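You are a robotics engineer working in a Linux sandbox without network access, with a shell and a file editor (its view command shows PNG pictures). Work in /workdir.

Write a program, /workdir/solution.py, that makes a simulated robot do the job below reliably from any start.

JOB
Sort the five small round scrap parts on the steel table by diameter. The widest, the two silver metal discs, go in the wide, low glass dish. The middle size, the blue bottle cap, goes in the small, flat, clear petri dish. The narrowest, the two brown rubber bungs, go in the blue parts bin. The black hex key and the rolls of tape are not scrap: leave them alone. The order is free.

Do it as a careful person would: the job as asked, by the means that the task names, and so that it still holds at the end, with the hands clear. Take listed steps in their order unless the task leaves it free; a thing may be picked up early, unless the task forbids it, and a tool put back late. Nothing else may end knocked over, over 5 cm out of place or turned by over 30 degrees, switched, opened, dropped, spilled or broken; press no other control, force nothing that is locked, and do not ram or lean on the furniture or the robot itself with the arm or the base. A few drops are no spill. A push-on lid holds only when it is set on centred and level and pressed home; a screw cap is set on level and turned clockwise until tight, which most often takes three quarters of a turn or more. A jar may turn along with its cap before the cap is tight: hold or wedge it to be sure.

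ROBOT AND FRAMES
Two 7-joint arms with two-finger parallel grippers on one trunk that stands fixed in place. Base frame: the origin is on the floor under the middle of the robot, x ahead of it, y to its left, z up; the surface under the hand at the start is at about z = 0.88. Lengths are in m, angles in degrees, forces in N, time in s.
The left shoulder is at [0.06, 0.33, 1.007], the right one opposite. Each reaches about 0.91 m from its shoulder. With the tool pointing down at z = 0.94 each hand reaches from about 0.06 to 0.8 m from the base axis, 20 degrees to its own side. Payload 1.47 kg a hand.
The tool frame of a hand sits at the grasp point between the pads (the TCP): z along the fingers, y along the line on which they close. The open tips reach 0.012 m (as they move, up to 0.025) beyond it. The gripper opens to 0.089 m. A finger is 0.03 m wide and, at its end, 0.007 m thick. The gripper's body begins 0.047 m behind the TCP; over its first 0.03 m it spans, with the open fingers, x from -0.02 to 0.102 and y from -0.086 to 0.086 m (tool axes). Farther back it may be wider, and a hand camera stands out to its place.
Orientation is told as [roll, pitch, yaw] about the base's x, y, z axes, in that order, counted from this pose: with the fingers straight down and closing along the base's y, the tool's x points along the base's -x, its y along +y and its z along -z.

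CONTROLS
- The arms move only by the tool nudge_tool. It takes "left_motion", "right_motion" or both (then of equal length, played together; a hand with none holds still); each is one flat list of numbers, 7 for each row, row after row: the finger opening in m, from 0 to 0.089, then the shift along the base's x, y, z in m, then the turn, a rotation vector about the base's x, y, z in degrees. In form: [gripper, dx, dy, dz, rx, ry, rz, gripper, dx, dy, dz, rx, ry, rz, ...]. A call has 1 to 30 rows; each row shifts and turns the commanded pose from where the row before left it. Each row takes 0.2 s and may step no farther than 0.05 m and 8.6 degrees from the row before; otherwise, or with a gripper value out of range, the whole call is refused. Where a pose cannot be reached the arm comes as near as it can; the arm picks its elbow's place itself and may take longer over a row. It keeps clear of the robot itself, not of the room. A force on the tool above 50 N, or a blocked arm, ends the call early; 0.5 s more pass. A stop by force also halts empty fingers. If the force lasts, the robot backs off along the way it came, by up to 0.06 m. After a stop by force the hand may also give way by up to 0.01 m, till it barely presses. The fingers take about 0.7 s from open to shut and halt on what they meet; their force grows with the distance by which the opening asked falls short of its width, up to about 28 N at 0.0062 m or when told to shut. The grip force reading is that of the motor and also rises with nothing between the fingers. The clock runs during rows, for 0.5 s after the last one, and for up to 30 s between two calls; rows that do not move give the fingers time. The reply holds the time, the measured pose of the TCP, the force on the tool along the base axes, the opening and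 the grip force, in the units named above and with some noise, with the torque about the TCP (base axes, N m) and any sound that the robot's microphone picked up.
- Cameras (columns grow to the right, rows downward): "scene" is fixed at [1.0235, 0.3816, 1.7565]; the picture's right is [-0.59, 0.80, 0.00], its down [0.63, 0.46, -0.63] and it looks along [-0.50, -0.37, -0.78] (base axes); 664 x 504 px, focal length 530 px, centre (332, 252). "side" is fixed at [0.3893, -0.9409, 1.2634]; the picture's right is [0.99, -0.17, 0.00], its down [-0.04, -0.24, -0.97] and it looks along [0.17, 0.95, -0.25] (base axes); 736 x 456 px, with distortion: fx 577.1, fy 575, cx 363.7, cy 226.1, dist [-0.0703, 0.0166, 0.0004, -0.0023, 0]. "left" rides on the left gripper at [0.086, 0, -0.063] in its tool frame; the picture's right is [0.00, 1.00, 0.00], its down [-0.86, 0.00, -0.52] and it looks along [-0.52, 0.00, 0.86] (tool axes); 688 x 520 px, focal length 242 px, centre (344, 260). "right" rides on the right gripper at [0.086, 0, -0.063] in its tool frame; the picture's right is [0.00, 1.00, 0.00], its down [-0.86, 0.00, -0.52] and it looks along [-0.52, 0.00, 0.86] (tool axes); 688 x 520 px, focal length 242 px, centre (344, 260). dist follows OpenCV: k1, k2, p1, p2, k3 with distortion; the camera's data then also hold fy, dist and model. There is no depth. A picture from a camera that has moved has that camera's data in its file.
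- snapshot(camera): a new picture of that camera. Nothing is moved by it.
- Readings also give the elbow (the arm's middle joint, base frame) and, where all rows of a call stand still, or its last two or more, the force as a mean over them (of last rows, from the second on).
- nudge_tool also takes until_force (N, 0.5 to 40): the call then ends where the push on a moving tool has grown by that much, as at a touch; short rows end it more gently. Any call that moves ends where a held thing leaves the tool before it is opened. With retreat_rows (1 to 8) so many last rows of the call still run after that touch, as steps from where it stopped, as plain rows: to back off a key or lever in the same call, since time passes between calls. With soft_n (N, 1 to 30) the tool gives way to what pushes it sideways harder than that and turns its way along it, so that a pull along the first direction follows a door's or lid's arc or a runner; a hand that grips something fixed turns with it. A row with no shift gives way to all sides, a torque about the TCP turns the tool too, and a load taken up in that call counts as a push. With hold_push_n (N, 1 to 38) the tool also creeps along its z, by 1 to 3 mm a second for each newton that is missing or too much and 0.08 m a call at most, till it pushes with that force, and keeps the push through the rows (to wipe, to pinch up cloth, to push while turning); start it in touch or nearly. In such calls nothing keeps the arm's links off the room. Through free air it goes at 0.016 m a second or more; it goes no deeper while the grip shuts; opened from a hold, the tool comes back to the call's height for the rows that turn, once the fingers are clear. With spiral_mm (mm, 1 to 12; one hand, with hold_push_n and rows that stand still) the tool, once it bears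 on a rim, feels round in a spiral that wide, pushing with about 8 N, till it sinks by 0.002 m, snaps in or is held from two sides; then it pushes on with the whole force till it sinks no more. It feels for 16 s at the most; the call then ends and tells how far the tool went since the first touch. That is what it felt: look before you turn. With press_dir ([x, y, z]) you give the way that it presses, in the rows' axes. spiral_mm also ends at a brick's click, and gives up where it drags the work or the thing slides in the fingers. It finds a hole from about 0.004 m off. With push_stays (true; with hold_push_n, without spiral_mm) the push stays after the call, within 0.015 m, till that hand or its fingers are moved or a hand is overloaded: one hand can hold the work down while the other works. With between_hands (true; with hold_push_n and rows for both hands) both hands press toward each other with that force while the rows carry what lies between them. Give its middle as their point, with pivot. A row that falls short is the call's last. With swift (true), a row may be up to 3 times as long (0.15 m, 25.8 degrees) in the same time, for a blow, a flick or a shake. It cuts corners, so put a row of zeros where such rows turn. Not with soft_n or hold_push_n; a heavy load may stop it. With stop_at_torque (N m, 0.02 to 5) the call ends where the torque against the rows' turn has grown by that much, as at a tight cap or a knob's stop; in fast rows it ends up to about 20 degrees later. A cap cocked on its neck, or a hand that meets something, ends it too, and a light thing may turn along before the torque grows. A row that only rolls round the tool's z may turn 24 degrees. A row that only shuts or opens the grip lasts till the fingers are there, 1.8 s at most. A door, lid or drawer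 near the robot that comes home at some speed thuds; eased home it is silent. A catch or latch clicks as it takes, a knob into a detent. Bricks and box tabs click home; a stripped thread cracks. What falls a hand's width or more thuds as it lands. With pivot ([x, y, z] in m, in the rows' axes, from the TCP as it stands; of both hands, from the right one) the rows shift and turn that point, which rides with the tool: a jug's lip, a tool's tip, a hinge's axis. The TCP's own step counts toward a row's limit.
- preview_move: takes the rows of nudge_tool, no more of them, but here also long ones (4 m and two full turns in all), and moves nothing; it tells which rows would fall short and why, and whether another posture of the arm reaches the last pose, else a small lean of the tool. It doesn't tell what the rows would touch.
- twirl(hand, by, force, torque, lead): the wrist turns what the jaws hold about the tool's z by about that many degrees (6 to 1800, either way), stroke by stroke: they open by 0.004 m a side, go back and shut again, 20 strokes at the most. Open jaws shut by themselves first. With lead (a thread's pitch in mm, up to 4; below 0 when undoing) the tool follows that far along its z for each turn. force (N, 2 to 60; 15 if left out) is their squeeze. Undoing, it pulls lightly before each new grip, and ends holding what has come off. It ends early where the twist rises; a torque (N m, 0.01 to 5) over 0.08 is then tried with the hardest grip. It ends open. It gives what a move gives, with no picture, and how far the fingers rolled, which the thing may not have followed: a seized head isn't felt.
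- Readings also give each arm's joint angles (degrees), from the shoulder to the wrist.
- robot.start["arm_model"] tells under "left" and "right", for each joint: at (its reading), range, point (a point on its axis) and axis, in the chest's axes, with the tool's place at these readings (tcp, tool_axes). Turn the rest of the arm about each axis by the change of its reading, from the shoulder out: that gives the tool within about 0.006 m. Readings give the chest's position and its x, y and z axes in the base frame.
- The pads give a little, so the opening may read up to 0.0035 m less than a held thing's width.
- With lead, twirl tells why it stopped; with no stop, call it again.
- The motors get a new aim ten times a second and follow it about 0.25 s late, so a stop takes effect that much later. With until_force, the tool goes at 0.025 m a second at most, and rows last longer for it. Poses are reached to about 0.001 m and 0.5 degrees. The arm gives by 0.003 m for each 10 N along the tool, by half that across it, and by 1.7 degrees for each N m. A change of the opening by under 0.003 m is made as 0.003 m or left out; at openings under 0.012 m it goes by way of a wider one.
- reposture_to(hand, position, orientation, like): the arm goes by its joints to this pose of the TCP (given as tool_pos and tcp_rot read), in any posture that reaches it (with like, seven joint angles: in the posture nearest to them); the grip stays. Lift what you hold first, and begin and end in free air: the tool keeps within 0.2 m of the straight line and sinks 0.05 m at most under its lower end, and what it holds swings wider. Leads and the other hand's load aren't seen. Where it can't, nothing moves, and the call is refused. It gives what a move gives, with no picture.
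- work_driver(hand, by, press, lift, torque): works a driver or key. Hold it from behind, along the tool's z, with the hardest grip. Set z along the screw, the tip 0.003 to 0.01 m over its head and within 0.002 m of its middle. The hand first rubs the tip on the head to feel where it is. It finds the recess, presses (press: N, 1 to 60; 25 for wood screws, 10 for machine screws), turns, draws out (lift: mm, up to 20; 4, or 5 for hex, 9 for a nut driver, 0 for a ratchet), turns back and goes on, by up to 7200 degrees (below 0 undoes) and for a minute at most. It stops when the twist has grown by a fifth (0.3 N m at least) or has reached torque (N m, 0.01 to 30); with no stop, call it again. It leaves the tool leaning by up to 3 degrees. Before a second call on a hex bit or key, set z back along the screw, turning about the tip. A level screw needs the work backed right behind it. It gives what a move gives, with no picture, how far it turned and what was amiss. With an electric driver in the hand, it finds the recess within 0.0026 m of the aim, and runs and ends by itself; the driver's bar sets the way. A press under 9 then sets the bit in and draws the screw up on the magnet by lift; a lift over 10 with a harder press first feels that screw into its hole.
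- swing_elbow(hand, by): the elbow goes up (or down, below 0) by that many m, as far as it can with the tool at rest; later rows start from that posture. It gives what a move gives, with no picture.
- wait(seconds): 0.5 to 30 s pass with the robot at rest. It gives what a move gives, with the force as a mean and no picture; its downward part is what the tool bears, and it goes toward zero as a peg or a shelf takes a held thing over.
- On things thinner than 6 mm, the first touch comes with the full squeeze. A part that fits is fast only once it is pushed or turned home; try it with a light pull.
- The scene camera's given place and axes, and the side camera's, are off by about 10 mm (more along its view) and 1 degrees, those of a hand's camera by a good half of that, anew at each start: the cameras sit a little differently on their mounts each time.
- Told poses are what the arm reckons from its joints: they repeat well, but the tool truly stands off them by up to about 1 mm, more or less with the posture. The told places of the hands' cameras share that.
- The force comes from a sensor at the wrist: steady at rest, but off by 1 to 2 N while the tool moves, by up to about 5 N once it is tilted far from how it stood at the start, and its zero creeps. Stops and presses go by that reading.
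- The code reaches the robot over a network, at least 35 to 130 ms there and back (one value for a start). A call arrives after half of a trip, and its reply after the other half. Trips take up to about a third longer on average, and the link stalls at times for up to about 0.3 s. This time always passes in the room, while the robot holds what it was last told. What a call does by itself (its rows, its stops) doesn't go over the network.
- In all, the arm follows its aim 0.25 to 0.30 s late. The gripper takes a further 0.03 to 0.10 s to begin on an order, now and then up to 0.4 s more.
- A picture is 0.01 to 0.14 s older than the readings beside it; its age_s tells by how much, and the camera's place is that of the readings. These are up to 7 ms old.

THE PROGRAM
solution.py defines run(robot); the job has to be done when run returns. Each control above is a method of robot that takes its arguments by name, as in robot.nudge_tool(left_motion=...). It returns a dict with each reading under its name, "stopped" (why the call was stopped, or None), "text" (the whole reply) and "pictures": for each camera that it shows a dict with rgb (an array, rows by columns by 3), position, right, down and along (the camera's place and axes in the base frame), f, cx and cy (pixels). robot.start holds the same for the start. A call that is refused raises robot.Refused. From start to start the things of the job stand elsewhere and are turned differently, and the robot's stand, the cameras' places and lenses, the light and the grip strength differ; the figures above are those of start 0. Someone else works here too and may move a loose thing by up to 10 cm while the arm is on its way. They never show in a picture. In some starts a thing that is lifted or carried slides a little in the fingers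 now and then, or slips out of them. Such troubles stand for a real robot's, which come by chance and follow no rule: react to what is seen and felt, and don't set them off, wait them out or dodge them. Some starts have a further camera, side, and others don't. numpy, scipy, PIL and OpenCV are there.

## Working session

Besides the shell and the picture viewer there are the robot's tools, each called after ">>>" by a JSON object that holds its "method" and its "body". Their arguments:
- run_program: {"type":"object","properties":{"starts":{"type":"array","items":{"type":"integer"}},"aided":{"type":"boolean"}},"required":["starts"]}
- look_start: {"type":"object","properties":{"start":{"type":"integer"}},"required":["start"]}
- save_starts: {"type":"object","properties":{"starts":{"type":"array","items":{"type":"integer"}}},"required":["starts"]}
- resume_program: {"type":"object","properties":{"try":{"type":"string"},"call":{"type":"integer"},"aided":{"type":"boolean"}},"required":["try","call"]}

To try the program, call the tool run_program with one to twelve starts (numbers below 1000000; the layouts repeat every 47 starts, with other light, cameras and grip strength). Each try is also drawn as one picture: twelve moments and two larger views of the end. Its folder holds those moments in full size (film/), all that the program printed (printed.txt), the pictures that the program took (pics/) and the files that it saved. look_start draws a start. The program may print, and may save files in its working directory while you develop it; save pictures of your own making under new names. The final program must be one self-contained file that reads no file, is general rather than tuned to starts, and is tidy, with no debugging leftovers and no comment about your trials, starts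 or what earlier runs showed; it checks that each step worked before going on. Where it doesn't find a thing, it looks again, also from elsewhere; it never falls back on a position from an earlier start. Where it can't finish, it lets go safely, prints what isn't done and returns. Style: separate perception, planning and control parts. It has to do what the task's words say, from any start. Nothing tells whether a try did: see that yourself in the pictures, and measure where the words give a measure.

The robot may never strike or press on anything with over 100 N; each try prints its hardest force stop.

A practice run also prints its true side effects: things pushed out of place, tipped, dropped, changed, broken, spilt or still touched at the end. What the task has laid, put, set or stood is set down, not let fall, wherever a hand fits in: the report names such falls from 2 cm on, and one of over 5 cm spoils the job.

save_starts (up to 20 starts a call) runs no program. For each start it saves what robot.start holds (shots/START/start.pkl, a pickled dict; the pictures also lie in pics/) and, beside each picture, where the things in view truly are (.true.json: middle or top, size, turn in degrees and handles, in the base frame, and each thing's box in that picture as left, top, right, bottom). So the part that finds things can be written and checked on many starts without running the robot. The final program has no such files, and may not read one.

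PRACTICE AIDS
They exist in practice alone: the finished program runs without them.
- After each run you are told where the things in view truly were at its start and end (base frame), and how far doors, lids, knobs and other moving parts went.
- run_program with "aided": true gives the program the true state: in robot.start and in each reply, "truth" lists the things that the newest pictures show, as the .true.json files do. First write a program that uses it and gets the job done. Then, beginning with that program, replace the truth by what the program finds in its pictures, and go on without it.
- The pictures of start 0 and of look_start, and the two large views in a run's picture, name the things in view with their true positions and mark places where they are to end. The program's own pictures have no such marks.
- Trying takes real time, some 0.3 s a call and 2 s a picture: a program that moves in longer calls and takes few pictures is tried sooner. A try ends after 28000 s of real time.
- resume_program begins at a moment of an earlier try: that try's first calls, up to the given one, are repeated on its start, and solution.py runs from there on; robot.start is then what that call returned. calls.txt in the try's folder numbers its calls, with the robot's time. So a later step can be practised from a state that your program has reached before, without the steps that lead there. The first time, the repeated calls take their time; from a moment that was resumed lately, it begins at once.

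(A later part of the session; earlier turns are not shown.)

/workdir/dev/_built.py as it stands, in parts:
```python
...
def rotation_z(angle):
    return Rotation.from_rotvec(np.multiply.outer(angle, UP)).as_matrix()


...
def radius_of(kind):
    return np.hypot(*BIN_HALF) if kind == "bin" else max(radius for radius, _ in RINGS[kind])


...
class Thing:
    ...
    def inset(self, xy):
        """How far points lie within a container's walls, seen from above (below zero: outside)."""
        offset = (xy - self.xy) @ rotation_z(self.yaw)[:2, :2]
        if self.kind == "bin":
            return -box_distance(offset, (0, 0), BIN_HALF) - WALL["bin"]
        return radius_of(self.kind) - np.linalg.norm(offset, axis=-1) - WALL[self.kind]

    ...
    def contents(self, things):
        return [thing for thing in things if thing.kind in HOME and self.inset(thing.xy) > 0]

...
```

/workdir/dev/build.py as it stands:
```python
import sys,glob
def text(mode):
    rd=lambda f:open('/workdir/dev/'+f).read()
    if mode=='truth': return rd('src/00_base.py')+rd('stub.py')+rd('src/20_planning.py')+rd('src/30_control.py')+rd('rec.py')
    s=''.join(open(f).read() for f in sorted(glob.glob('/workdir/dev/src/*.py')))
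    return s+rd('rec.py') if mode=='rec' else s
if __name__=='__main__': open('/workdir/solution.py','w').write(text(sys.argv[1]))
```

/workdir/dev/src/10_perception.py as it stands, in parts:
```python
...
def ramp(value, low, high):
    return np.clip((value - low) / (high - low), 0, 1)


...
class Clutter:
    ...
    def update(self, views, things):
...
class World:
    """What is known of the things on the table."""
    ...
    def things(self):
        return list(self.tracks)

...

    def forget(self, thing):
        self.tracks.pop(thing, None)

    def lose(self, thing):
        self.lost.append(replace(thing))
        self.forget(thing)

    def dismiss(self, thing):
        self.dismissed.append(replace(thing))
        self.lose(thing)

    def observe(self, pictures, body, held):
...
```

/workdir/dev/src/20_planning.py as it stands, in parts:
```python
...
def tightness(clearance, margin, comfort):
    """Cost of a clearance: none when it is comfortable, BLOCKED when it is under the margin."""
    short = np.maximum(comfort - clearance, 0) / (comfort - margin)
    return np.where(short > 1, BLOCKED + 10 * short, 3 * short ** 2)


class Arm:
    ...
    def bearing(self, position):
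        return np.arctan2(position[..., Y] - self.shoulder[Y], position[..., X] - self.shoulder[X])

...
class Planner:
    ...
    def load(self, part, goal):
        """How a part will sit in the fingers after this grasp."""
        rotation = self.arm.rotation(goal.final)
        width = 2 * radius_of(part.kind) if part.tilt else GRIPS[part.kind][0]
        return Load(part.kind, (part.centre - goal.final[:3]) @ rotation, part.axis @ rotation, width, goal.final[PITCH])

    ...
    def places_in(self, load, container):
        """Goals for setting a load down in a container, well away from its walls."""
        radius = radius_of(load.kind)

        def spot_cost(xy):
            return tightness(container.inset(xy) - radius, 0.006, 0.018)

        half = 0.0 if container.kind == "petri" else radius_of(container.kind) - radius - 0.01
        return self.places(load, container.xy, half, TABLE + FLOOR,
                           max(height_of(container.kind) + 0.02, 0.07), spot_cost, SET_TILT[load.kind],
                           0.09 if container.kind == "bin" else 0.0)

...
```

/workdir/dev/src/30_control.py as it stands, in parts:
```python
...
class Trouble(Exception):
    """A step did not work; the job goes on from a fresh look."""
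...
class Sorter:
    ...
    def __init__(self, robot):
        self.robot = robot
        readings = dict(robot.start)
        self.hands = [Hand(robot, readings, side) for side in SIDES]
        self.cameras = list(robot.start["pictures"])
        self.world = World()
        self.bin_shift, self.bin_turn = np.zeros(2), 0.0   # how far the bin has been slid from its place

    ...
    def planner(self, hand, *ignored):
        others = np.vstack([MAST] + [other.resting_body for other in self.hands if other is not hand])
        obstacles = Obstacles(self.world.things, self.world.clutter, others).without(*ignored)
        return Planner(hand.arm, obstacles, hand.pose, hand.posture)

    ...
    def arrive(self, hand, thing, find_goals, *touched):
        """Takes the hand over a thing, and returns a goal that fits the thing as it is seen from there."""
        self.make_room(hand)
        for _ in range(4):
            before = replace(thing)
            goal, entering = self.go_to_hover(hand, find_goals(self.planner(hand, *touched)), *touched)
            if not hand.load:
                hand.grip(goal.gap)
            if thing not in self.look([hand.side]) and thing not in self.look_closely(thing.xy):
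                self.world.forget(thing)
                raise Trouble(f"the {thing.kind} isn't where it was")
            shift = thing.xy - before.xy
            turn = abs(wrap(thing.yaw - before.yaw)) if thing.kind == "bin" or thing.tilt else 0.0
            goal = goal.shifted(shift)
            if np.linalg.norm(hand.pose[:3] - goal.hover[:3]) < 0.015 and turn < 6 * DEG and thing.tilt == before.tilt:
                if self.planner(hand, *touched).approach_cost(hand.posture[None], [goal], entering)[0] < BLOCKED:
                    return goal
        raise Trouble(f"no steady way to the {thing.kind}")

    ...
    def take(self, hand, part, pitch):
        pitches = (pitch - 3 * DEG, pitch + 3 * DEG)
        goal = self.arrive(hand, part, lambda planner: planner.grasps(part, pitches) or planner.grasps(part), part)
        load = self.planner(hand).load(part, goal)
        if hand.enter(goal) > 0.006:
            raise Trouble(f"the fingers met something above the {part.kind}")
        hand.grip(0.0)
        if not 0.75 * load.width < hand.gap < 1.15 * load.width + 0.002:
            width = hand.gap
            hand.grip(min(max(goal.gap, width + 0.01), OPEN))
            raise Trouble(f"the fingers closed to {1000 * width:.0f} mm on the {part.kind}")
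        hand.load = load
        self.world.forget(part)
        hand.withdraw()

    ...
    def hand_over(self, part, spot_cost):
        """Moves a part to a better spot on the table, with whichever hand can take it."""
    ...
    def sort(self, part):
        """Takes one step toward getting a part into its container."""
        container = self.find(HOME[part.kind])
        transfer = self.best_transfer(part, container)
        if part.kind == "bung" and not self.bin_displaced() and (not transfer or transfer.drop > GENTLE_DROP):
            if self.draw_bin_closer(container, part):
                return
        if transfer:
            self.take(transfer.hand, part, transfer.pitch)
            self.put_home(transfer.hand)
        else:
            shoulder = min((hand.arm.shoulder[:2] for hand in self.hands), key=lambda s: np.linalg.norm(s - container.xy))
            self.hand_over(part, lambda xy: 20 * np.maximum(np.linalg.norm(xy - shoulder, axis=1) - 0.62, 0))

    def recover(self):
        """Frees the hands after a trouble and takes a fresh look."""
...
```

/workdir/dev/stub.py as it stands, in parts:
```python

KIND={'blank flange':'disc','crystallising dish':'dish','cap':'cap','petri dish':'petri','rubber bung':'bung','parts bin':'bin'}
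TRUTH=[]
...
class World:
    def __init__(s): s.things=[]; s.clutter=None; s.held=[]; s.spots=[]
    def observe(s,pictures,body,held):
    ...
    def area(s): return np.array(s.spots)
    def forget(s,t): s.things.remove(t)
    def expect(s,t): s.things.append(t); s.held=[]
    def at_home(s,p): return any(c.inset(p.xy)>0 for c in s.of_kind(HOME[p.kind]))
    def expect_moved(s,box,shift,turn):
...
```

```bash
cd /workdir/dev; python - <<'E'
def edit(p,pairs):
    s=open(p).read()
    for a,b in pairs:
        assert s.count(a)==1,(s.count(a),a); s=s.replace(a,b)
    open(p,'w').write(s)
edit('src/10_perception.py',[('''    def forget(self, thing):
        self.tracks.pop(thing, None)

    def lose(self, thing):
        self.lost.append(replace(thing))
        self.forget(thing)

    def dismiss(self, thing):
        self.dismissed.append(replace(thing))
        self.lose(thing)
''','''    def forget(self, thing):
        self.lost.append(replace(thing))
        self.tracks.pop(thing, None)

    def dismiss(self, thing):
        self.dismissed.append(replace(thing))
        self.forget(thing)
'''),('            self.lose(thing)\n','            self.forget(thing)\n')])
edit('src/30_control.py',[('self.world = World()','self.world = World(robot.start["pictures"])'),
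('''                self.world.forget(thing)
                raise Trouble(f"the {thing.kind} isn't where it was")''','''                self.world.dismiss(thing)
                raise Trouble(f"the {thing.kind} isn't where it was")'''),
('''            self.world.forget(part)
            raise Trouble(f"the {part.kind} isn't where it was set down")''','''            raise Trouble(f"the {part.kind} doesn't show where it was set down")'''),
('''        else:
            shoulder = min((hand.arm.shoulder[:2] for hand in self.hands), key=lambda s: np.linalg.norm(s - container.xy))
            self.hand_over(part, lambda xy: 20 * np.maximum(np.linalg.norm(xy - shoulder, axis=1) - 0.62, 0))
''','''        else:
            hand = min(self.hands, key=lambda hand: np.linalg.norm(hand.arm.shoulder[:2] - container.xy))
            grasps = self.planner(hand, part).grasps(part)
            if grasps and grasps[0].cost < 1.5:
                raise Trouble(f"there is no room for the {part.kind} in the {container.kind}")
            self.hand_over(part, lambda xy: 20 * np.maximum(np.linalg.norm(xy - hand.arm.shoulder[:2], axis=1) - 0.62, 0))
''')])
edit('src/20_planning.py',[('''        """Goals for setting a load down in a container, well away from its walls."""
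        radius = radius_of(load.kind)

        def spot_cost(xy):
            return tightness(container.inset(xy) - radius, 0.006, 0.018)
''','''        """Goals for setting a load down in a container, away from its walls. The first disc leaves room beside it."""
        radius, across = radius_of(load.kind), rotation_z(self.arm.bearing(container.xy))[:2, Y]
        first_disc = container.kind == "dish" and not container.contents(self.obstacles.things)

        def spot_cost(xy):
            crowding = first_disc * ramp(np.abs((xy - container.xy) @ across), radius + 0.007, 0.0)
            return tightness(container.inset(xy) - radius, 0.006, 0.018) + 12 * crowding
''')])
edit('stub.py',[('def __init__(s): s.things=[]','def __init__(s,p): s.things=[]'),('    def forget(s,t): s.things.remove(t)\n','    def forget(s,t): s.things.remove(t)\n    dismiss=forget\n'),("KIND={'blank","def ramp(value, low, high): return np.clip((value - low) / (high - low), 0, 1)\nKIND={'blank")])
E
cat > rec.py <<'E'

import pickle as _pk, time as _tm, traceback as _tb, sys as _sys
_OUT=None; _print=print
def _log(*a): _print(*a,file=_OUT or _sys.stdout,flush=True)
def print(*a):
    _print(*a)
    if _OUT: _log(*a)
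class _Rec:
    def __init__(s,robot):
        s._r=robot; s.start=robot.start; s.Refused=robot.Refused; s.log=[]; s.last=dict(robot.start); s.n=0
        s._truth(robot.start,True)
        for c,p in robot.start['pictures'].items(): s._pic(c,p,robot.start)
    def _truth(s,r,new):
        if 'TRUTH' in globals() and 'truth' in r:
            if new: TRUTH[:]=r['truth']
    def _pic(s,c,p,r):
        q={k:v for k,v in p.items() if k!='rgb'}; q['png']=cv2.imencode('.png',p['rgb'])[1]
        s.log.append(('pic',c,q,{k:v for k,v in s.last.items() if k not in('pictures','text','truth','arm_model')},r.get('truth')))
    def __getattr__(s,name):
        f=getattr(s._r,name)
        def g(**k):
            r=f(**k); s.n+=1; _CALLS.append((name,k,{a:b for a,b in r.items() if a!='pictures'},len(s.log)))
            if name=='snapshot':
                s._pic(k['camera'],r['pictures'][k['camera']],r); s._truth(r,True); _log('  #%d snap'%s.n,k['camera'],'pic',len(s.log)-1)
            else:
                s.last.update(r); h='left' if 'left_motion' in k or k.get('hand')=='left' else 'right'
                m=k.get(h+'_motion',[0])
                _log('  #%d %s %s n%d g%.3f%s t%.0f'%(s.n,name[:5],h[0],len(m)//7,m[0],' F' if 'until_force' in k else '',r['time']),r[h+'_tool_pos'],np.round(r[h+'_joint angles']).astype(int).tolist(),'gap',r[h+'_finger_gap'],'F',r[h+'_wrist_force'],r['stopped'] or '', ' / '.join(l for l in r['text'].split('\n') if 'sound' in l.lower() or 'heard' in l.lower()))
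            return r
        return g
_CALLS=[]
_d=lambda x: '%s(%.3f,%.3f%s)'%(x.kind,*x.xy,',%.0f,%.0f'%(np.degrees(x.yaw),np.degrees(x.tilt)) if x.tilt or x.kind=='bin' else '') if isinstance(x,Thing) else x.side if isinstance(x,Hand) else 'goal c%.1f d%.0f %s %s'%(x.cost,x.drop*1000,x.final[:3].round(3),np.degrees(x.final[3:]).round()) if isinstance(x,Goal) else str(np.round(x,3)) if isinstance(x,float) or isinstance(x,np.ndarray) and x.ndim==1 else ''
_N=Counter()
def _trace(cls,name):
    f=getattr(cls,name)
    def g(self,*a,**k):
        _N[name]+=1
        if name!='observe': _log(name,*[_d(x) for x in a],'cpu %.0f'%_tm.process_time())
        r=f(self,*a,**k)
        if name=='best_transfer': _log('  ->',r and (r.hand.side,round(r.cost,1),round(r.drop*1000),round(np.degrees(r.pitch))))
        if name=='observe' and _OUT:
            _log('  seen',*['*'*(t in r)+_d(t) for t in self.things])
            if len(a[0])>1: _MAPS.append(self.clutter.heights.astype(np.float16))
        return r
    setattr(cls,name,g)
_MAPS=[]
for _n in('sort','take','set_down','put_aside','slide_bin','best_transfer','recover','survey','look_closely','put_bin_back','draw_bin_closer','hand_over','search'): _trace(Sorter,_n)
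for _n in('enter','swing'): _trace(Hand,_n)
_trace(World,'observe')
_run=run
def run(robot):
    global _OUT
    real=getattr(robot,'fake',None) is not True
    if real: _OUT=open('trace.txt','w')
    r=_Rec(robot)
    try: _run(r)
    except Exception: print(_tb.format_exc())
    if real:
        print('calls',r.n,'t %.0f cpu %.0f'%(r.last['time'],_tm.process_time()),*['%s %d'%(k,_N[k]) for k in('take','slide_bin','hand_over','look_closely','recover','swing') if _N[k]])
        _pk.dump((r.log,{k:v for k,v in robot.start.items() if k!='pictures'}),open('log.pkl','wb')); _pk.dump((_CALLS,_MAPS),open('calls.pkl','wb'))
E
export OMP_NUM_THREADS=1 OPENBLAS_NUM_THREADS=1; (python fake.py q 0 4 19 1 2 3 5 6 7 8 9 10 11 12 13 14 15 > /tmp/f0 2>&1 & sleep 3; python fake.py q 16 17 18 20 21 22 23 24 25 26 27 28 29 30 31 32 33 34 > /tmp/f1 2>&1; wait); cat /tmp/f0 /tmp/f1
```

```text
0 cpu 23 t 142 clutter 0.036 falls [-3, -2, -2, -4, 4, 4, -3] bin 0.001 {'swing': 2, 'slide_bin': 2, 'hand_over': 0, '  #': 126} ['All five parts are sorted.']
4 cpu 25 t 147 clutter 0.005 falls [-3, -2, -2, -3, 3, 2, -3] bin 0.001 {'swing': 2, 'slide_bin': 2, 'hand_over': 0, '  #': 128} ['All five parts are sorted.']
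19 cpu 25 t 165 clutter 0.028 falls [-3, -1, -3, -4, 0, 2, -3] bin 0.001 {'swing': 5, 'slide_bin': 2, 'hand_over': 0, '  #': 143} ['All five parts are sorted.']
1 cpu 14 t 110 clutter 0.048 falls [-3, -1, -1, -3, 3] bin 0.000 {'swing': 0, 'slide_bin': 0, 'hand_over': 0, '  #': 93} ['All five parts are sorted.']
2 cpu 19 t 122 clutter 0.036 falls [-3, -2, -3, 2, 5] bin 0.000 {'swing': 1, 'slide_bin': 0, 'hand_over': 0, '  #': 98} ['All five parts are sorted.']
3 cpu 25 t 149 clutter 0.018 falls [-3, -1, -2, 26, -4, 18, -3] bin 0.001 {'swing': 1, 'slide_bin': 2, 'hand_over': 0, '  #': 128} ['All five parts are sorted.']
5 cpu 17 t 121 clutter 0.028 falls [-3, -2, -3, 3, 3] bin 0.000 {'swing': 1, 'slide_bin': 0, 'hand_over': 0, '  #': 96} ['All five parts are sorted.']
6 cpu 26 t 168 clutter 0.030 falls [-3, -2, -3, -4, 3, 6, -3] bin 0.001 {'swing': 1, 'slide_bin': 2, 'hand_over': 0, '  #': 129} ['All five parts are sorted.']
7 cpu 24 t 154 clutter 0.026 falls [-3, -2, -2, -3, 3, 2, -3] bin 0.001 {'swing': 2, 'slide_bin': 2, 'hand_over': 0, '  #': 132} ['All five parts are sorted.']
8 cpu 24 t 168 clutter 0.036 falls [-3, -1, -1, -3, 4, 4, -3] bin 0.001 {'swing': 2, 'slide_bin': 2, 'hand_over': 0, '  #': 132} ['All five parts are sorted.']
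9 cpu 14 t 118 clutter 0.036 falls [-3, -2, -3, -3, 1] bin 0.000 {'swing': 0, 'slide_bin': 0, 'hand_over': 0, '  #': 97} ['All five parts are sorted.']
10 cpu 17 t 122 clutter 0.014 falls [-3, -1, -2, 4, 19] bin 0.000 {'swing': 1, 'slide_bin': 0, 'hand_over': 0, '  #': 97} ['All five parts are sorted.']
11 cpu 27 t 159 clutter 0.025 falls [-3, -3, -3, -3, 4, 10, -3] bin 0.001 {'swing': 1, 'slide_bin': 2, 'hand_over': 0, '  #': 127} ['All five parts are sorted.']
12 cpu 21 t 159 clutter 0.019 falls [-3, -1, -2, -4, 3, 3, -3] bin 0.001 {'swing': 1, 'slide_bin': 2, 'hand_over': 0, '  #': 130} ['All five parts are sorted.']
13 cpu 14 t 129 clutter 0.037 falls [-3, -2, -2, 1, 1] bin 0.000 {'swing': 1, 'slide_bin': 0, 'hand_over': 0, '  #': 102} ['All five parts are sorted.']
14 cpu 23 t 155 clutter 0.011 falls [-3, -1, -3, -3, 1, 5, -3] bin 0.001 {'swing': 4, 'slide_bin': 2, 'hand_over': 0, '  #': 132} ['All five parts are sorted.']
15 cpu 14 t 119 clutter 0.041 falls [-3, -1, -1, -3, -2] bin 0.000 {'swing': 0, 'slide_bin': 0, 'hand_over': 0, '  #': 95} ['All five parts are sorted.']
16 cpu 19 t 131 clutter 0.035 falls [-3, -1, -2, 4, 15] bin 0.000 {'swing': 1, 'slide_bin': 0, 'hand_over': 0, '  #': 100} ['All five parts are sorted.']
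17 cpu 24 t 157 clutter 0.010 falls [-3, 0, -2, -3, 5, -1, -3] bin 0.001 {'swing': 2, 'slide_bin': 2, 'hand_over': 0, '  #': 133} ['All five parts are sorted.']
18 cpu 20 t 134 clutter 0.043 falls [-3, -1, -3, -2, 4] bin 0.000 {'swing': 2, 'slide_bin': 0, 'hand_over': 0, '  #': 107} ['Trouble: the left arm has no free way there.', 'All five parts are sorted.']
20 cpu 17 t 131 clutter 0.031 falls [-3, -1, -2, 15, 13] bin 0.000 {'swing': 3, 'slide_bin': 0, 'hand_over': 0, '  #': 101} ['All five parts are sorted.']
21 cpu 24 t 155 clutter 0.043 falls [-3, -2, -3, -4, 3, 5, -3] bin 0.001 {'swing': 1, 'slide_bin': 2, 'hand_over': 0, '  #': 127} ['All five parts are sorted.']
22 cpu 22 t 143 clutter 0.032 falls [-3, -2, -1, -4, 2, 3, -3] bin 0.001 {'swing': 1, 'slide_bin': 2, 'hand_over': 0, '  #': 122} ['All five parts are sorted.']
23 cpu 24 t 152 clutter 0.028 falls [-3, -1, -2, -4, -1, 4, -3] bin 0.001 {'swing': 2, 'slide_bin': 2, 'hand_over': 0, '  #': 133} ['All five parts are sorted.']
24 cpu 25 t 146 clutter 0.029 falls [-3, -2, -2, 18, -3, 3, -3] bin 0.001 {'swing': 1, 'slide_bin': 2, 'hand_over': 0, '  #': 126} ['All five parts are sorted.']
25 cpu 16 t 140 clutter 0.011 falls [-3, -2, -3, -1, 2] bin 0.000 {'swing': 3, 'slide_bin': 0, 'hand_over': 0, '  #': 105} ['All five parts are sorted.']
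26 cpu 15 t 130 clutter 0.042 falls [-3, -2, -2, 1, 1] bin 0.000 {'swing': 2, 'slide_bin': 0, 'hand_over': 0, '  #': 101} ['All five parts are sorted.']
27 cpu 24 t 157 clutter 0.025 falls [-3, -2, -3, 21, -3, 4, -3] bin 0.001 {'swing': 3, 'slide_bin': 2, 'hand_over': 0, '  #': 134} ['All five parts are sorted.']
28 cpu 18 t 122 clutter 0.029 falls [-3, -1, 0, 16, 16] bin 0.000 {'swing': 1, 'slide_bin': 0, 'hand_over': 0, '  #': 101} ['All five parts are sorted.']
29 cpu 16 t 130 clutter 0.027 falls [-3, -1, -2, 5, 14] bin 0.000 {'swing': 1, 'slide_bin': 0, 'hand_over': 0, '  #': 101} ['All five parts are sorted.']
30 cpu 17 t 120 clutter 0.003 falls [-3, -2, -2, 5, 25] bin 0.000 {'swing': 1, 'slide_bin': 0, 'hand_over': 0, '  #': 97} ['All five parts are sorted.']
31 cpu 14 t 122 clutter 0.029 falls [-3, -2, -2, -1, -2] bin 0.000 {'swing': 0, 'slide_bin': 0, 'hand_over': 0, '  #': 96} ['All five parts are sorted.']
32 cpu 23 t 154 clutter 0.037 falls [-3, -1, -3, -4, 4, 16, -3] bin 0.001 {'swing': 4, 'slide_bin': 2, 'hand_over': 0, '  #': 135} ['All five parts are sorted.']
33 cpu 17 t 127 clutter 0.039 falls [-3, -2, -2, 3, 15] bin 0.000 {'swing': 2, 'slide_bin': 0, 'hand_over': 0, '  #': 99} ['All five parts are sorted.']
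34 cpu 17 t 149 clutter 0.018 falls [-3, -2, -1, 1, -1] bin 0.000 {'swing': 5, 'slide_bin': 0, 'hand_over': 0, '  #': 117} ['All five parts are sorted.']
```

```bash
cd /workdir/dev; python build.py rec; python -c "import ast;ast.parse(open('/workdir/solution.py').read())"
```

```text
(no output)
```

>>> {"method": "run_program", "body": {"starts": [4,15,16,17,18,19], "aided": true}}

```text
start 4: the program ran to its end; ended at 252 s after 134 calls; force stops 0; side effects: none; picture: runs/009_start4/film.png
truly, at the start (base frame, m): blank flange middle [0.65, 0.297, 0.89], turned -45.0 degrees; crystallising dish middle [0.491, 0.18, 0.922], turned -45.0 degrees; blank flange middle [0.665, 0.17, 0.89], turned -45.0 degrees; cap middle [0.453, -0.014, 0.893], turned -45.0 degrees; petri dish middle [0.482, -0.116, 0.887], turned 34.0 degrees; rubber bung middle [0.556, 0.045, 0.895], turned -24.0 degrees; parts bin middle [0.835, 0.025, 0.942], turned -10.0 degrees; rubber bung middle [0.628, -0.169, 0.895], turned -38.0 degrees; lab wipes box middle [0.474, 0.469, 1.051], turned -56.0 degrees
truly, at the end (base frame, m): blank flange middle [0.46, 0.202, 0.894], turned -48.0 degrees; crystallising dish middle [0.491, 0.18, 0.922], turned -45.0 degrees; blank flange middle [0.499, 0.14, 0.894], turned -89.0 degrees; cap middle [0.484, -0.117, 0.897], turned -50.0 degrees; petri dish middle [0.483, -0.116, 0.887], turned 34.0 degrees; rubber bung middle [0.86, -0.019, 0.899], turned -28.0 degrees; parts bin middle [0.832, 0.021, 0.942], turned -11.0 degrees; rubber bung middle [0.833, 0.02, 0.899], turned -68.0 degrees; lab wipes box middle [0.474, 0.469, 1.051], turned -56.0 degrees; grey spray bottle trigger middle [0.552, 0.62,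 1.135], turned to -0.0 degrees (shut 0.0, open 20.0)
truly, parts that move: grey spray bottle trigger turns from 0 (shut) to 20 (open) degrees: -0 at the start, -0 to -0 on the way, -0 at the end
All five parts are sorted.
calls 134 t 252 cpu 46 take 5 slide_bin 2 swing 3

start 15: the program ran to its end; ended at 220 s after 115 calls; force stops 0; side effects: none; picture: runs/009_start15/film.png
truly, at the start (base frame, m): blank flange middle [0.67, -0.3, 0.89], turned -90.0 degrees; crystallising dish middle [0.475, -0.27, 0.922], turned -90.0 degrees; blank flange middle [0.666, -0.421, 0.89], turned -7.0 degrees; cap middle [0.31, -0.38, 0.893], turned -90.0 degrees; petri dish middle [0.184, -0.587, 0.887], turned 51.0 degrees; rubber bung middle [0.435, -0.626, 0.895], turned 25.0 degrees; parts bin middle [0.66, -0.587, 0.942], turned -108.0 degrees; rubber bung middle [0.035, -0.739, 0.895], turned -151.0 degrees; lab wipes box middle [0.667, -0.054, 1.051], turned -101.0 degrees
truly, at the end (base frame, m): blank flange middle [0.502, -0.302, 0.894], turned -144.0 degrees; crystallising dish middle [0.475, -0.27, 0.922], turned -90.0 degrees; blank flange middle [0.442, -0.263, 0.894], turned -11.0 degrees; cap middle [0.185, -0.587, 0.897], turned -140.0 degrees; petri dish middle [0.184, -0.588, 0.887], turned 51.0 degrees; rubber bung middle [0.638, -0.608, 0.899], turned -13.0 degrees; parts bin middle [0.66, -0.587, 0.942], turned -108.0 degrees; rubber bung middle [0.665, -0.562, 0.899], turned 31.0 degrees
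truly, parts that move: yellow spray bottle trigger turns from 0 (shut) to 20 (open) degrees: -0 at the start, -0 to -0 on the way, -0 at the end; grey spray bottle trigger turns from 0 (shut) to 20 (open) degrees: -0 at the start, -0 to -0 on the way, -0 at the end
Trouble: the fingers closed to 0 mm on the disc.
Trouble: no hand can get at the disc.
All five parts are sorted.
calls 115 t 220 cpu 45 take 6 hand_over 1 recover 2

start 16: the program ran to its end; ended at 265 s after 127 calls; force stops 0; side effects: none; picture: runs/009_start16/film.png
truly, at the start (base frame, m): blank flange middle [0.651, 0.226, 0.89], turned -45.0 degrees; crystallising dish middle [0.491, 0.109, 0.922], turned -45.0 degrees; blank flange middle [0.665, 0.099, 0.89], turned -45.0 degrees; cap middle [0.453, -0.085, 0.893], turned -45.0 degrees; petri dish middle [0.474, -0.272, 0.887], turned -54.0 degrees; rubber bung middle [0.391, -0.042, 0.895], turned -158.0 degrees; parts bin middle [0.781, -0.074, 0.942], turned -3.0 degrees; rubber bung middle [0.495, -0.45, 0.895], turned -44.0 degrees; lab wipes box middle [0.475, 0.398, 1.051], turned -56.0 degrees
truly, at the end (base frame, m): blank flange middle [0.486, 0.159, 0.894], turned 1.0 degrees; crystallising dish middle [0.491, 0.109, 0.922], turned -45.0 degrees; blank flange middle [0.514, 0.093, 0.894], turned -69.0 degrees; cap middle [0.476, -0.274, 0.897], turned -53.0 degrees; petri dish middle [0.475, -0.272, 0.887], turned -54.0 degrees; rubber bung middle [0.82, -0.07, 0.899], turned 161.0 degrees; parts bin middle [0.781, -0.074, 0.942], turned -3.0 degrees; rubber bung middle [0.78, -0.093, 0.899], turned 129.0 degrees; grey spray bottle trigger middle [0.553, 0.549, 1.135], turned to -0.0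 degrees (shut 0.0, open 20.0); lab wipes box middle [0.475, 0.398, 1.051], turned -56.0 degrees
truly, parts that move: grey spray bottle trigger turns from 0 (shut) to 20 (open) degrees: -0 at the start, -0 to -0 on the way, -0 at the end; yellow spray bottle trigger turns from 0 (shut) to 20 (open) degrees: -0 at the start, -0 to -0 on the way, -0 at the end
Trouble: the fingers closed to 0 mm on the disc.
Trouble: the disc slipped out of the fingers.
All five parts are sorted.
calls 127 t 264 cpu 50 take 7 recover 2 swing 1

start 17: the program ran to its end; ended at 621 s after 285 calls; force stops 0; side effects: none; picture: runs/009_start17/film.png
truly, at the start (base frame, m): blank flange middle [0.721, 0.227, 0.89], turned -45.0 degrees; crystallising dish middle [0.562, 0.109, 0.922], turned -45.0 degrees; blank flange middle [0.735, 0.099, 0.89], turned -45.0 degrees; cap middle [0.523, -0.085, 0.893], turned -45.0 degrees; petri dish middle [0.632, -0.146, 0.887], turned -151.0 degrees; rubber bung middle [0.469, -0.053, 0.895], turned -57.0 degrees; parts bin middle [0.875, -0.013, 0.942], turned -147.0 degrees; rubber bung middle [0.838, -0.251, 0.895], turned -175.0 degrees; grey spray bottle trigger middle [0.623, 0.549, 1.135], turned to -0.0 degrees (shut 0.0, open 20.0); grey spray bottle middle [0.607, 0.573, 1.035], turned -55.0 degrees; lab wipes box middle [0.545, 0.398, 1.051], turned -56.0 degrees
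truly, at the end (base frame, m): blank flange middle [0.543, 0.141, 0.894], turned -65.0 degrees; crystallising dish middle [0.562, 0.109, 0.922], turned -45.0 degrees; blank flange middle [0.564, 0.072, 0.894], turned -94.0 degrees; cap middle [0.633, -0.146, 0.897], turned -38.0 degrees; petri dish middle [0.631, -0.146, 0.887], turned -151.0 degrees; rubber bung middle [0.469, -0.053, 0.895], turned -57.0 degrees; parts bin middle [0.875, -0.013, 0.942], turned -147.0 degrees; rubber bung middle [0.838, -0.251, 0.895], turned -175.0 degrees; lab wipes box middle [0.545, 0.398, 1.051], turned -56.0 degrees; grey spray bottle trigger middle [0.623, 0.549, 1.135], turned to -0.0 degrees (shut 0.0, open 20.0)
truly, parts that move: grey spray bottle trigger turns from 0 (shut) to 20 (open) degrees: -0 at the start, -0 to -0 on the way, -0 at the end
Trouble: no steady way to the bin.
Trouble: no steady way to the bin.
Trouble: no steady way to the bin.
Trouble: no steady way to the bin.
Trouble: no steady way to the bin.
Trouble: no steady way to the bin.
Trouble: the fingers met the bin's rim.
Trouble: the fingers met the bin's rim.
Trouble: the fingers met the bin's rim.
Trouble: the left arm didn't arrive: out of reach.
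Not done: a bung is not in the bin; a bung is not in the bin.
calls 285 t 621 cpu 134 take 3 slide_bin 10 look_closely 30 recover 10 swing 2

start 18: the program ran to its end; ended at 131 s after 53 calls; force stops 0; side effects: none; picture: runs/009_start18/film.png
truly, at the start (base frame, m): blank flange middle [0.35, 0.67, 0.89], turned 0.0 degrees; crystallising dish middle [0.32, 0.475, 0.922], turned 0.0 degrees; blank flange middle [0.533, 0.512, 0.89], turned -128.0 degrees; cap middle [0.43, 0.31, 0.893], turned 0.0 degrees; petri dish middle [0.611, 0.27, 0.887], turned -129.0 degrees; rubber bung middle [0.347, 0.314, 0.895], turned -124.0 degrees; parts bin middle [0.698, 0.522, 0.942], turned 0.0 degrees; rubber bung middle [0.864, 0.102, 0.895], turned -123.0 degrees
truly, at the end (base frame, m): blank flange middle [0.35, 0.67, 0.89], turned 0.0 degrees; crystallising dish middle [0.32, 0.475, 0.922], turned 0.0 degrees; blank flange middle [0.533, 0.512, 0.89], turned -128.0 degrees; cap middle [0.43, 0.31, 0.893], turned 0.0 degrees; petri dish middle [0.611, 0.27, 0.887], turned -129.0 degrees; rubber bung middle [0.347, 0.314, 0.895], turned -124.0 degrees; parts bin middle [0.698, 0.522, 0.942], turned 0.0 degrees; rubber bung middle [0.864, 0.102, 0.895], turned -123.0 degrees
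 one.
Trouble: the right arm didn't arrive: stopped in row 2 (right hand): the arm was blocked (forearm on something outside); the commanded pose is now the measured one.
Trouble: the right arm didn't arrive: stopped in row 1 (right hand): the arm was blocked (forearm on something outside); the commanded pose is now the measured one.
Trouble: the right arm didn't arrive: stopped in row 2 (right hand): the arm was blocked (forearm on something outside); the commanded pose is now the measured one.
Trouble: the right arm didn't arrive: stopped in row 1 (right hand): the arm was blocked (forearm on something outside); the commanded pose is now the measured one.
Trouble: the right arm didn't arrive: stopped in row 2 (right hand): the arm was blocked (forearm on something outside); the commanded pose is now the measured one.
Trouble: the right arm didn't arrive: stopped in row 1 (right hand): the arm was blocked (forearm on something outside); the commanded pose is now the measured one.
Trouble: the right arm didn't arrive: stopped in row 2 (right hand): the arm was blocked (forearm on something outside); the commanded pose is now the measured one.
Trouble: the right arm didn't arrive: stopped in row 1 (right hand): the arm was blocked (forearm on something outside); the commanded pose is now the measured one.
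Trouble: the right arm didn't arrive: stopped in row 2 (right hand): the arm was blocked (forearm on something outside); the commanded pose is now the measured one.
Trouble: the right arm didn't arrive: stopped in row 1 (right hand): the arm was blocked (forearm on something outside); the commanded pose is now the measured one.
Trouble: the right arm didn't arrive: stopped in row 2 (right hand): the arm was blocked (forearm on something outside); the commanded pose is now the measured one.
Trouble: the right arm didn't arrive: stopped in row 1 (right hand): the arm was blocked (forearm on something outside); the commanded pose is now the measured one.
Trouble: the right arm didn't arrive: stopped in row 2 (right hand): the arm was blocked (forearm on something outside); the commanded pose is now the measured one.
Trouble: the right arm didn't arrive: stopped in row 1 (right hand): the arm was blocked (forearm on something outside); the commanded pose is now the measured one.
Not done: a disc is not in the dish; a disc is not in the dish; a cap is not in the petri; a bung is not in the bin; a bung is not in the bin.
calls 53 t 131 cpu 50 take 25 recover 26

start 19: the program ran to its end; ended at 256 s after 147 calls; force stops 0; side effects: bung bin was pushed out of place; picture: runs/009_start19/film.png
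truly, at the start (base frame, m): blank flange middle [0.651, 0.156, 0.89], turned -45.0 degrees; crystallising dish middle [0.523, 0.066, 0.922], turned 139.0 degrees; blank flange middle [0.861, 0.083, 0.89], turned -48.0 degrees; cap middle [0.453, -0.156, 0.893], turned -45.0 degrees; petri dish middle [0.477, -0.284, 0.887], turned -3.0 degrees; rubber bung middle [0.572, -0.125, 0.895], turned 153.0 degrees; parts bin middle [0.805, -0.17, 0.942], turned 9.0 degrees; rubber bung middle [0.58, -0.543, 0.895], turned 114.0 degrees; grey spray bottle trigger middle [0.553, 0.478, 1.135], turned to -0.0 degrees (shut 0.0, open 20.0); grey spray bottle middle [0.536, 0.502, 1.035], turned -55.0 degrees; lab wipes box middle [0.475, 0.327, 1.051], turned -56.0 degrees; large glass jar middle [0.511, 0.714, 0.885], turned -45.0 degrees
truly, at the end (base frame, m): blank flange middle [0.496, 0.057, 0.894], turned -46.0 degrees; crystallising dish middle [0.523, 0.066, 0.922], turned 139.0 degrees; blank flange middle [0.56, 0.086, 0.894], turned -5.0 degrees; cap middle [0.477, -0.284, 0.897], turned -63.0 degrees; petri dish middle [0.477, -0.284, 0.887], turned -3.0 degrees; rubber bung middle [0.768, -0.201, 0.899], turned 176.0 degrees; parts bin middle [0.73, -0.178, 0.942], turned 7.0 degrees; rubber bung middle [0.715, -0.15, 0.899], turned -38.0 degrees; grey spray bottle trigger middle [0.553, 0.478, 1.135], turned to -0.0 degrees (shut 0.0, open 20.0); lab wipes box middle [0.475, 0.327, 1.051], turned -56.0 degrees; grey spray bottle middle [0.536, 0.502, 1.035], turned -55.0 degrees
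truly, parts that move: grey spray bottle trigger turns from 0 (shut) to 20 (open) degrees: -0 at the start, -0 to -0 on the way, -0 at the end; yellow spray bottle trigger turns from 0 (shut) to 20 (open) degrees: -0 at the start, -0 to -0 on the way, -0 at the end
Trouble: the bin can't be slid back.
Trouble: the bin can't be slid back.
Trouble: the bin can't be slid back.
Trouble: the bin can't be slid back.
Trouble: the bin can't be slid back.
Not done: the bin is not back in its place.
calls 147 t 243 cpu 56 take 5 slide_bin 1 recover 5 swing 4
```

```bash
cd /workdir/runs; head -30 009_start18/trace.txt | cut -c1-330
```

```text
  seen *bung(0.857,0.105) *cap(0.424,0.313) *bung(0.341,0.317) *dish(0.314,0.477) *disc(0.526,0.514) *petri(0.606,0.274) *bin(0.692,0.524,1,0) *disc(0.344,0.672)
survey cpu 6
  #1 nudge l n30 g0.089 t13 [0.4476, 0.3727, 1.3505] [-6, -40, 0, 111, 0, 59, 0] gap 0.0888 F [0.0, -0.2, -0.2]  
  #2 nudge r n22 g0.089 t18 [0.451, -0.2721, 1.326] [11, -24, -18, 94, 33, 87, -59] gap 0.0888 F [0.1, 0.4, -0.9] stopped in row 22 (right hand): the arm was blocked (forearm on something outside); the commanded pose is now the measured one 
Trouble: the right arm didn't arrive: stopped in row 22 (right hand): the arm was blocked (forearm on something outside); the commanded pose is now the measured one.
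recover cpu 7
survey cpu 7
  #3 nudge r n2 g0.089 t20 [0.4521, -0.2806, 1.332] [9, -25, -17, 96, 33, 84, -56] gap 0.0888 F [0.2, 0.2, -1.0] stopped in row 2 (right hand): the arm was blocked (forearm on something outside); the commanded pose is now the measured one 
Trouble: the right arm didn't arrive: stopped in row 2 (right hand): the arm was blocked (forearm on something outside); the commanded pose is now the measured one.
sort cap(0.424,0.313) cpu 7
search  cpu 7
best_transfer cap(0.424,0.313) petri(0.606,0.274) cpu 7
  -> ('left', np.float64(2.3), 0, 0)
take left cap(0.424,0.313) -0.0 cpu 9
  #4 nudge r n2 g0.089 t24 [0.4651, -0.2909, 1.3281] [9, -24, -18, 95, 33, 84, -56] gap 0.0888 F [-0.1, 0.3, -0.9] stopped in row 2 (right hand): the arm was blocked (forearm on something outside); the commanded pose is now the measured one 
Trouble: the right arm didn't arrive: stopped in row 2 (right hand): the arm was blocked (forearm on something outside); the commanded pose is now the measured one.
recover cpu 9
survey cpu 9
  #5 nudge r n2 g0.089 t25 [0.4613, -0.2934, 1.3329] [8, -25, -17, 96, 33, 82, -55] gap 0.0888 F [0.5, 0.3, -1.4] stopped in row 2 (right hand): the arm was blocked (forearm on something outside); the commanded pose is now the measured one 
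Trouble: the right arm didn't arrive: stopped in row 2 (right hand): the arm was blocked (forearm on something outside); the commanded pose is now the measured one.
sort cap(0.424,0.313) cpu 9
search  cpu 9
best_transfer cap(0.424,0.313) petri(0.606,0.274) cpu 9
  -> ('left', np.float64(2.3), 0, 0)
take left cap(0.424,0.313) -0.0 cpu 11
  #6 nudge r n1 g0.089 t28 [0.4629, -0.2947, 1.3278] [8, -26, -17, 98, 32, 81, -54] gap 0.0888 F [0.2, 0.4, -0.8] stopped in row 1 (right hand): the arm was blocked; the commanded pose is now the measured one 
Trouble: the right arm didn't arrive: stopped in row 1 (right hand): the arm was blocked; the commanded pose is now the measured one.
recover cpu 11
survey cpu 11
  #7 nudge r n1 g0.089 t30 [0.4743, -0.301, 1.3254] [8, -24, -18, 96, 33, 81, -54] gap 0.0888 F [0.0, 0.3, -1.0] stopped in row 1 (right hand): the arm was blocked (forearm on something outside); the commanded pose is now the measured one 
```

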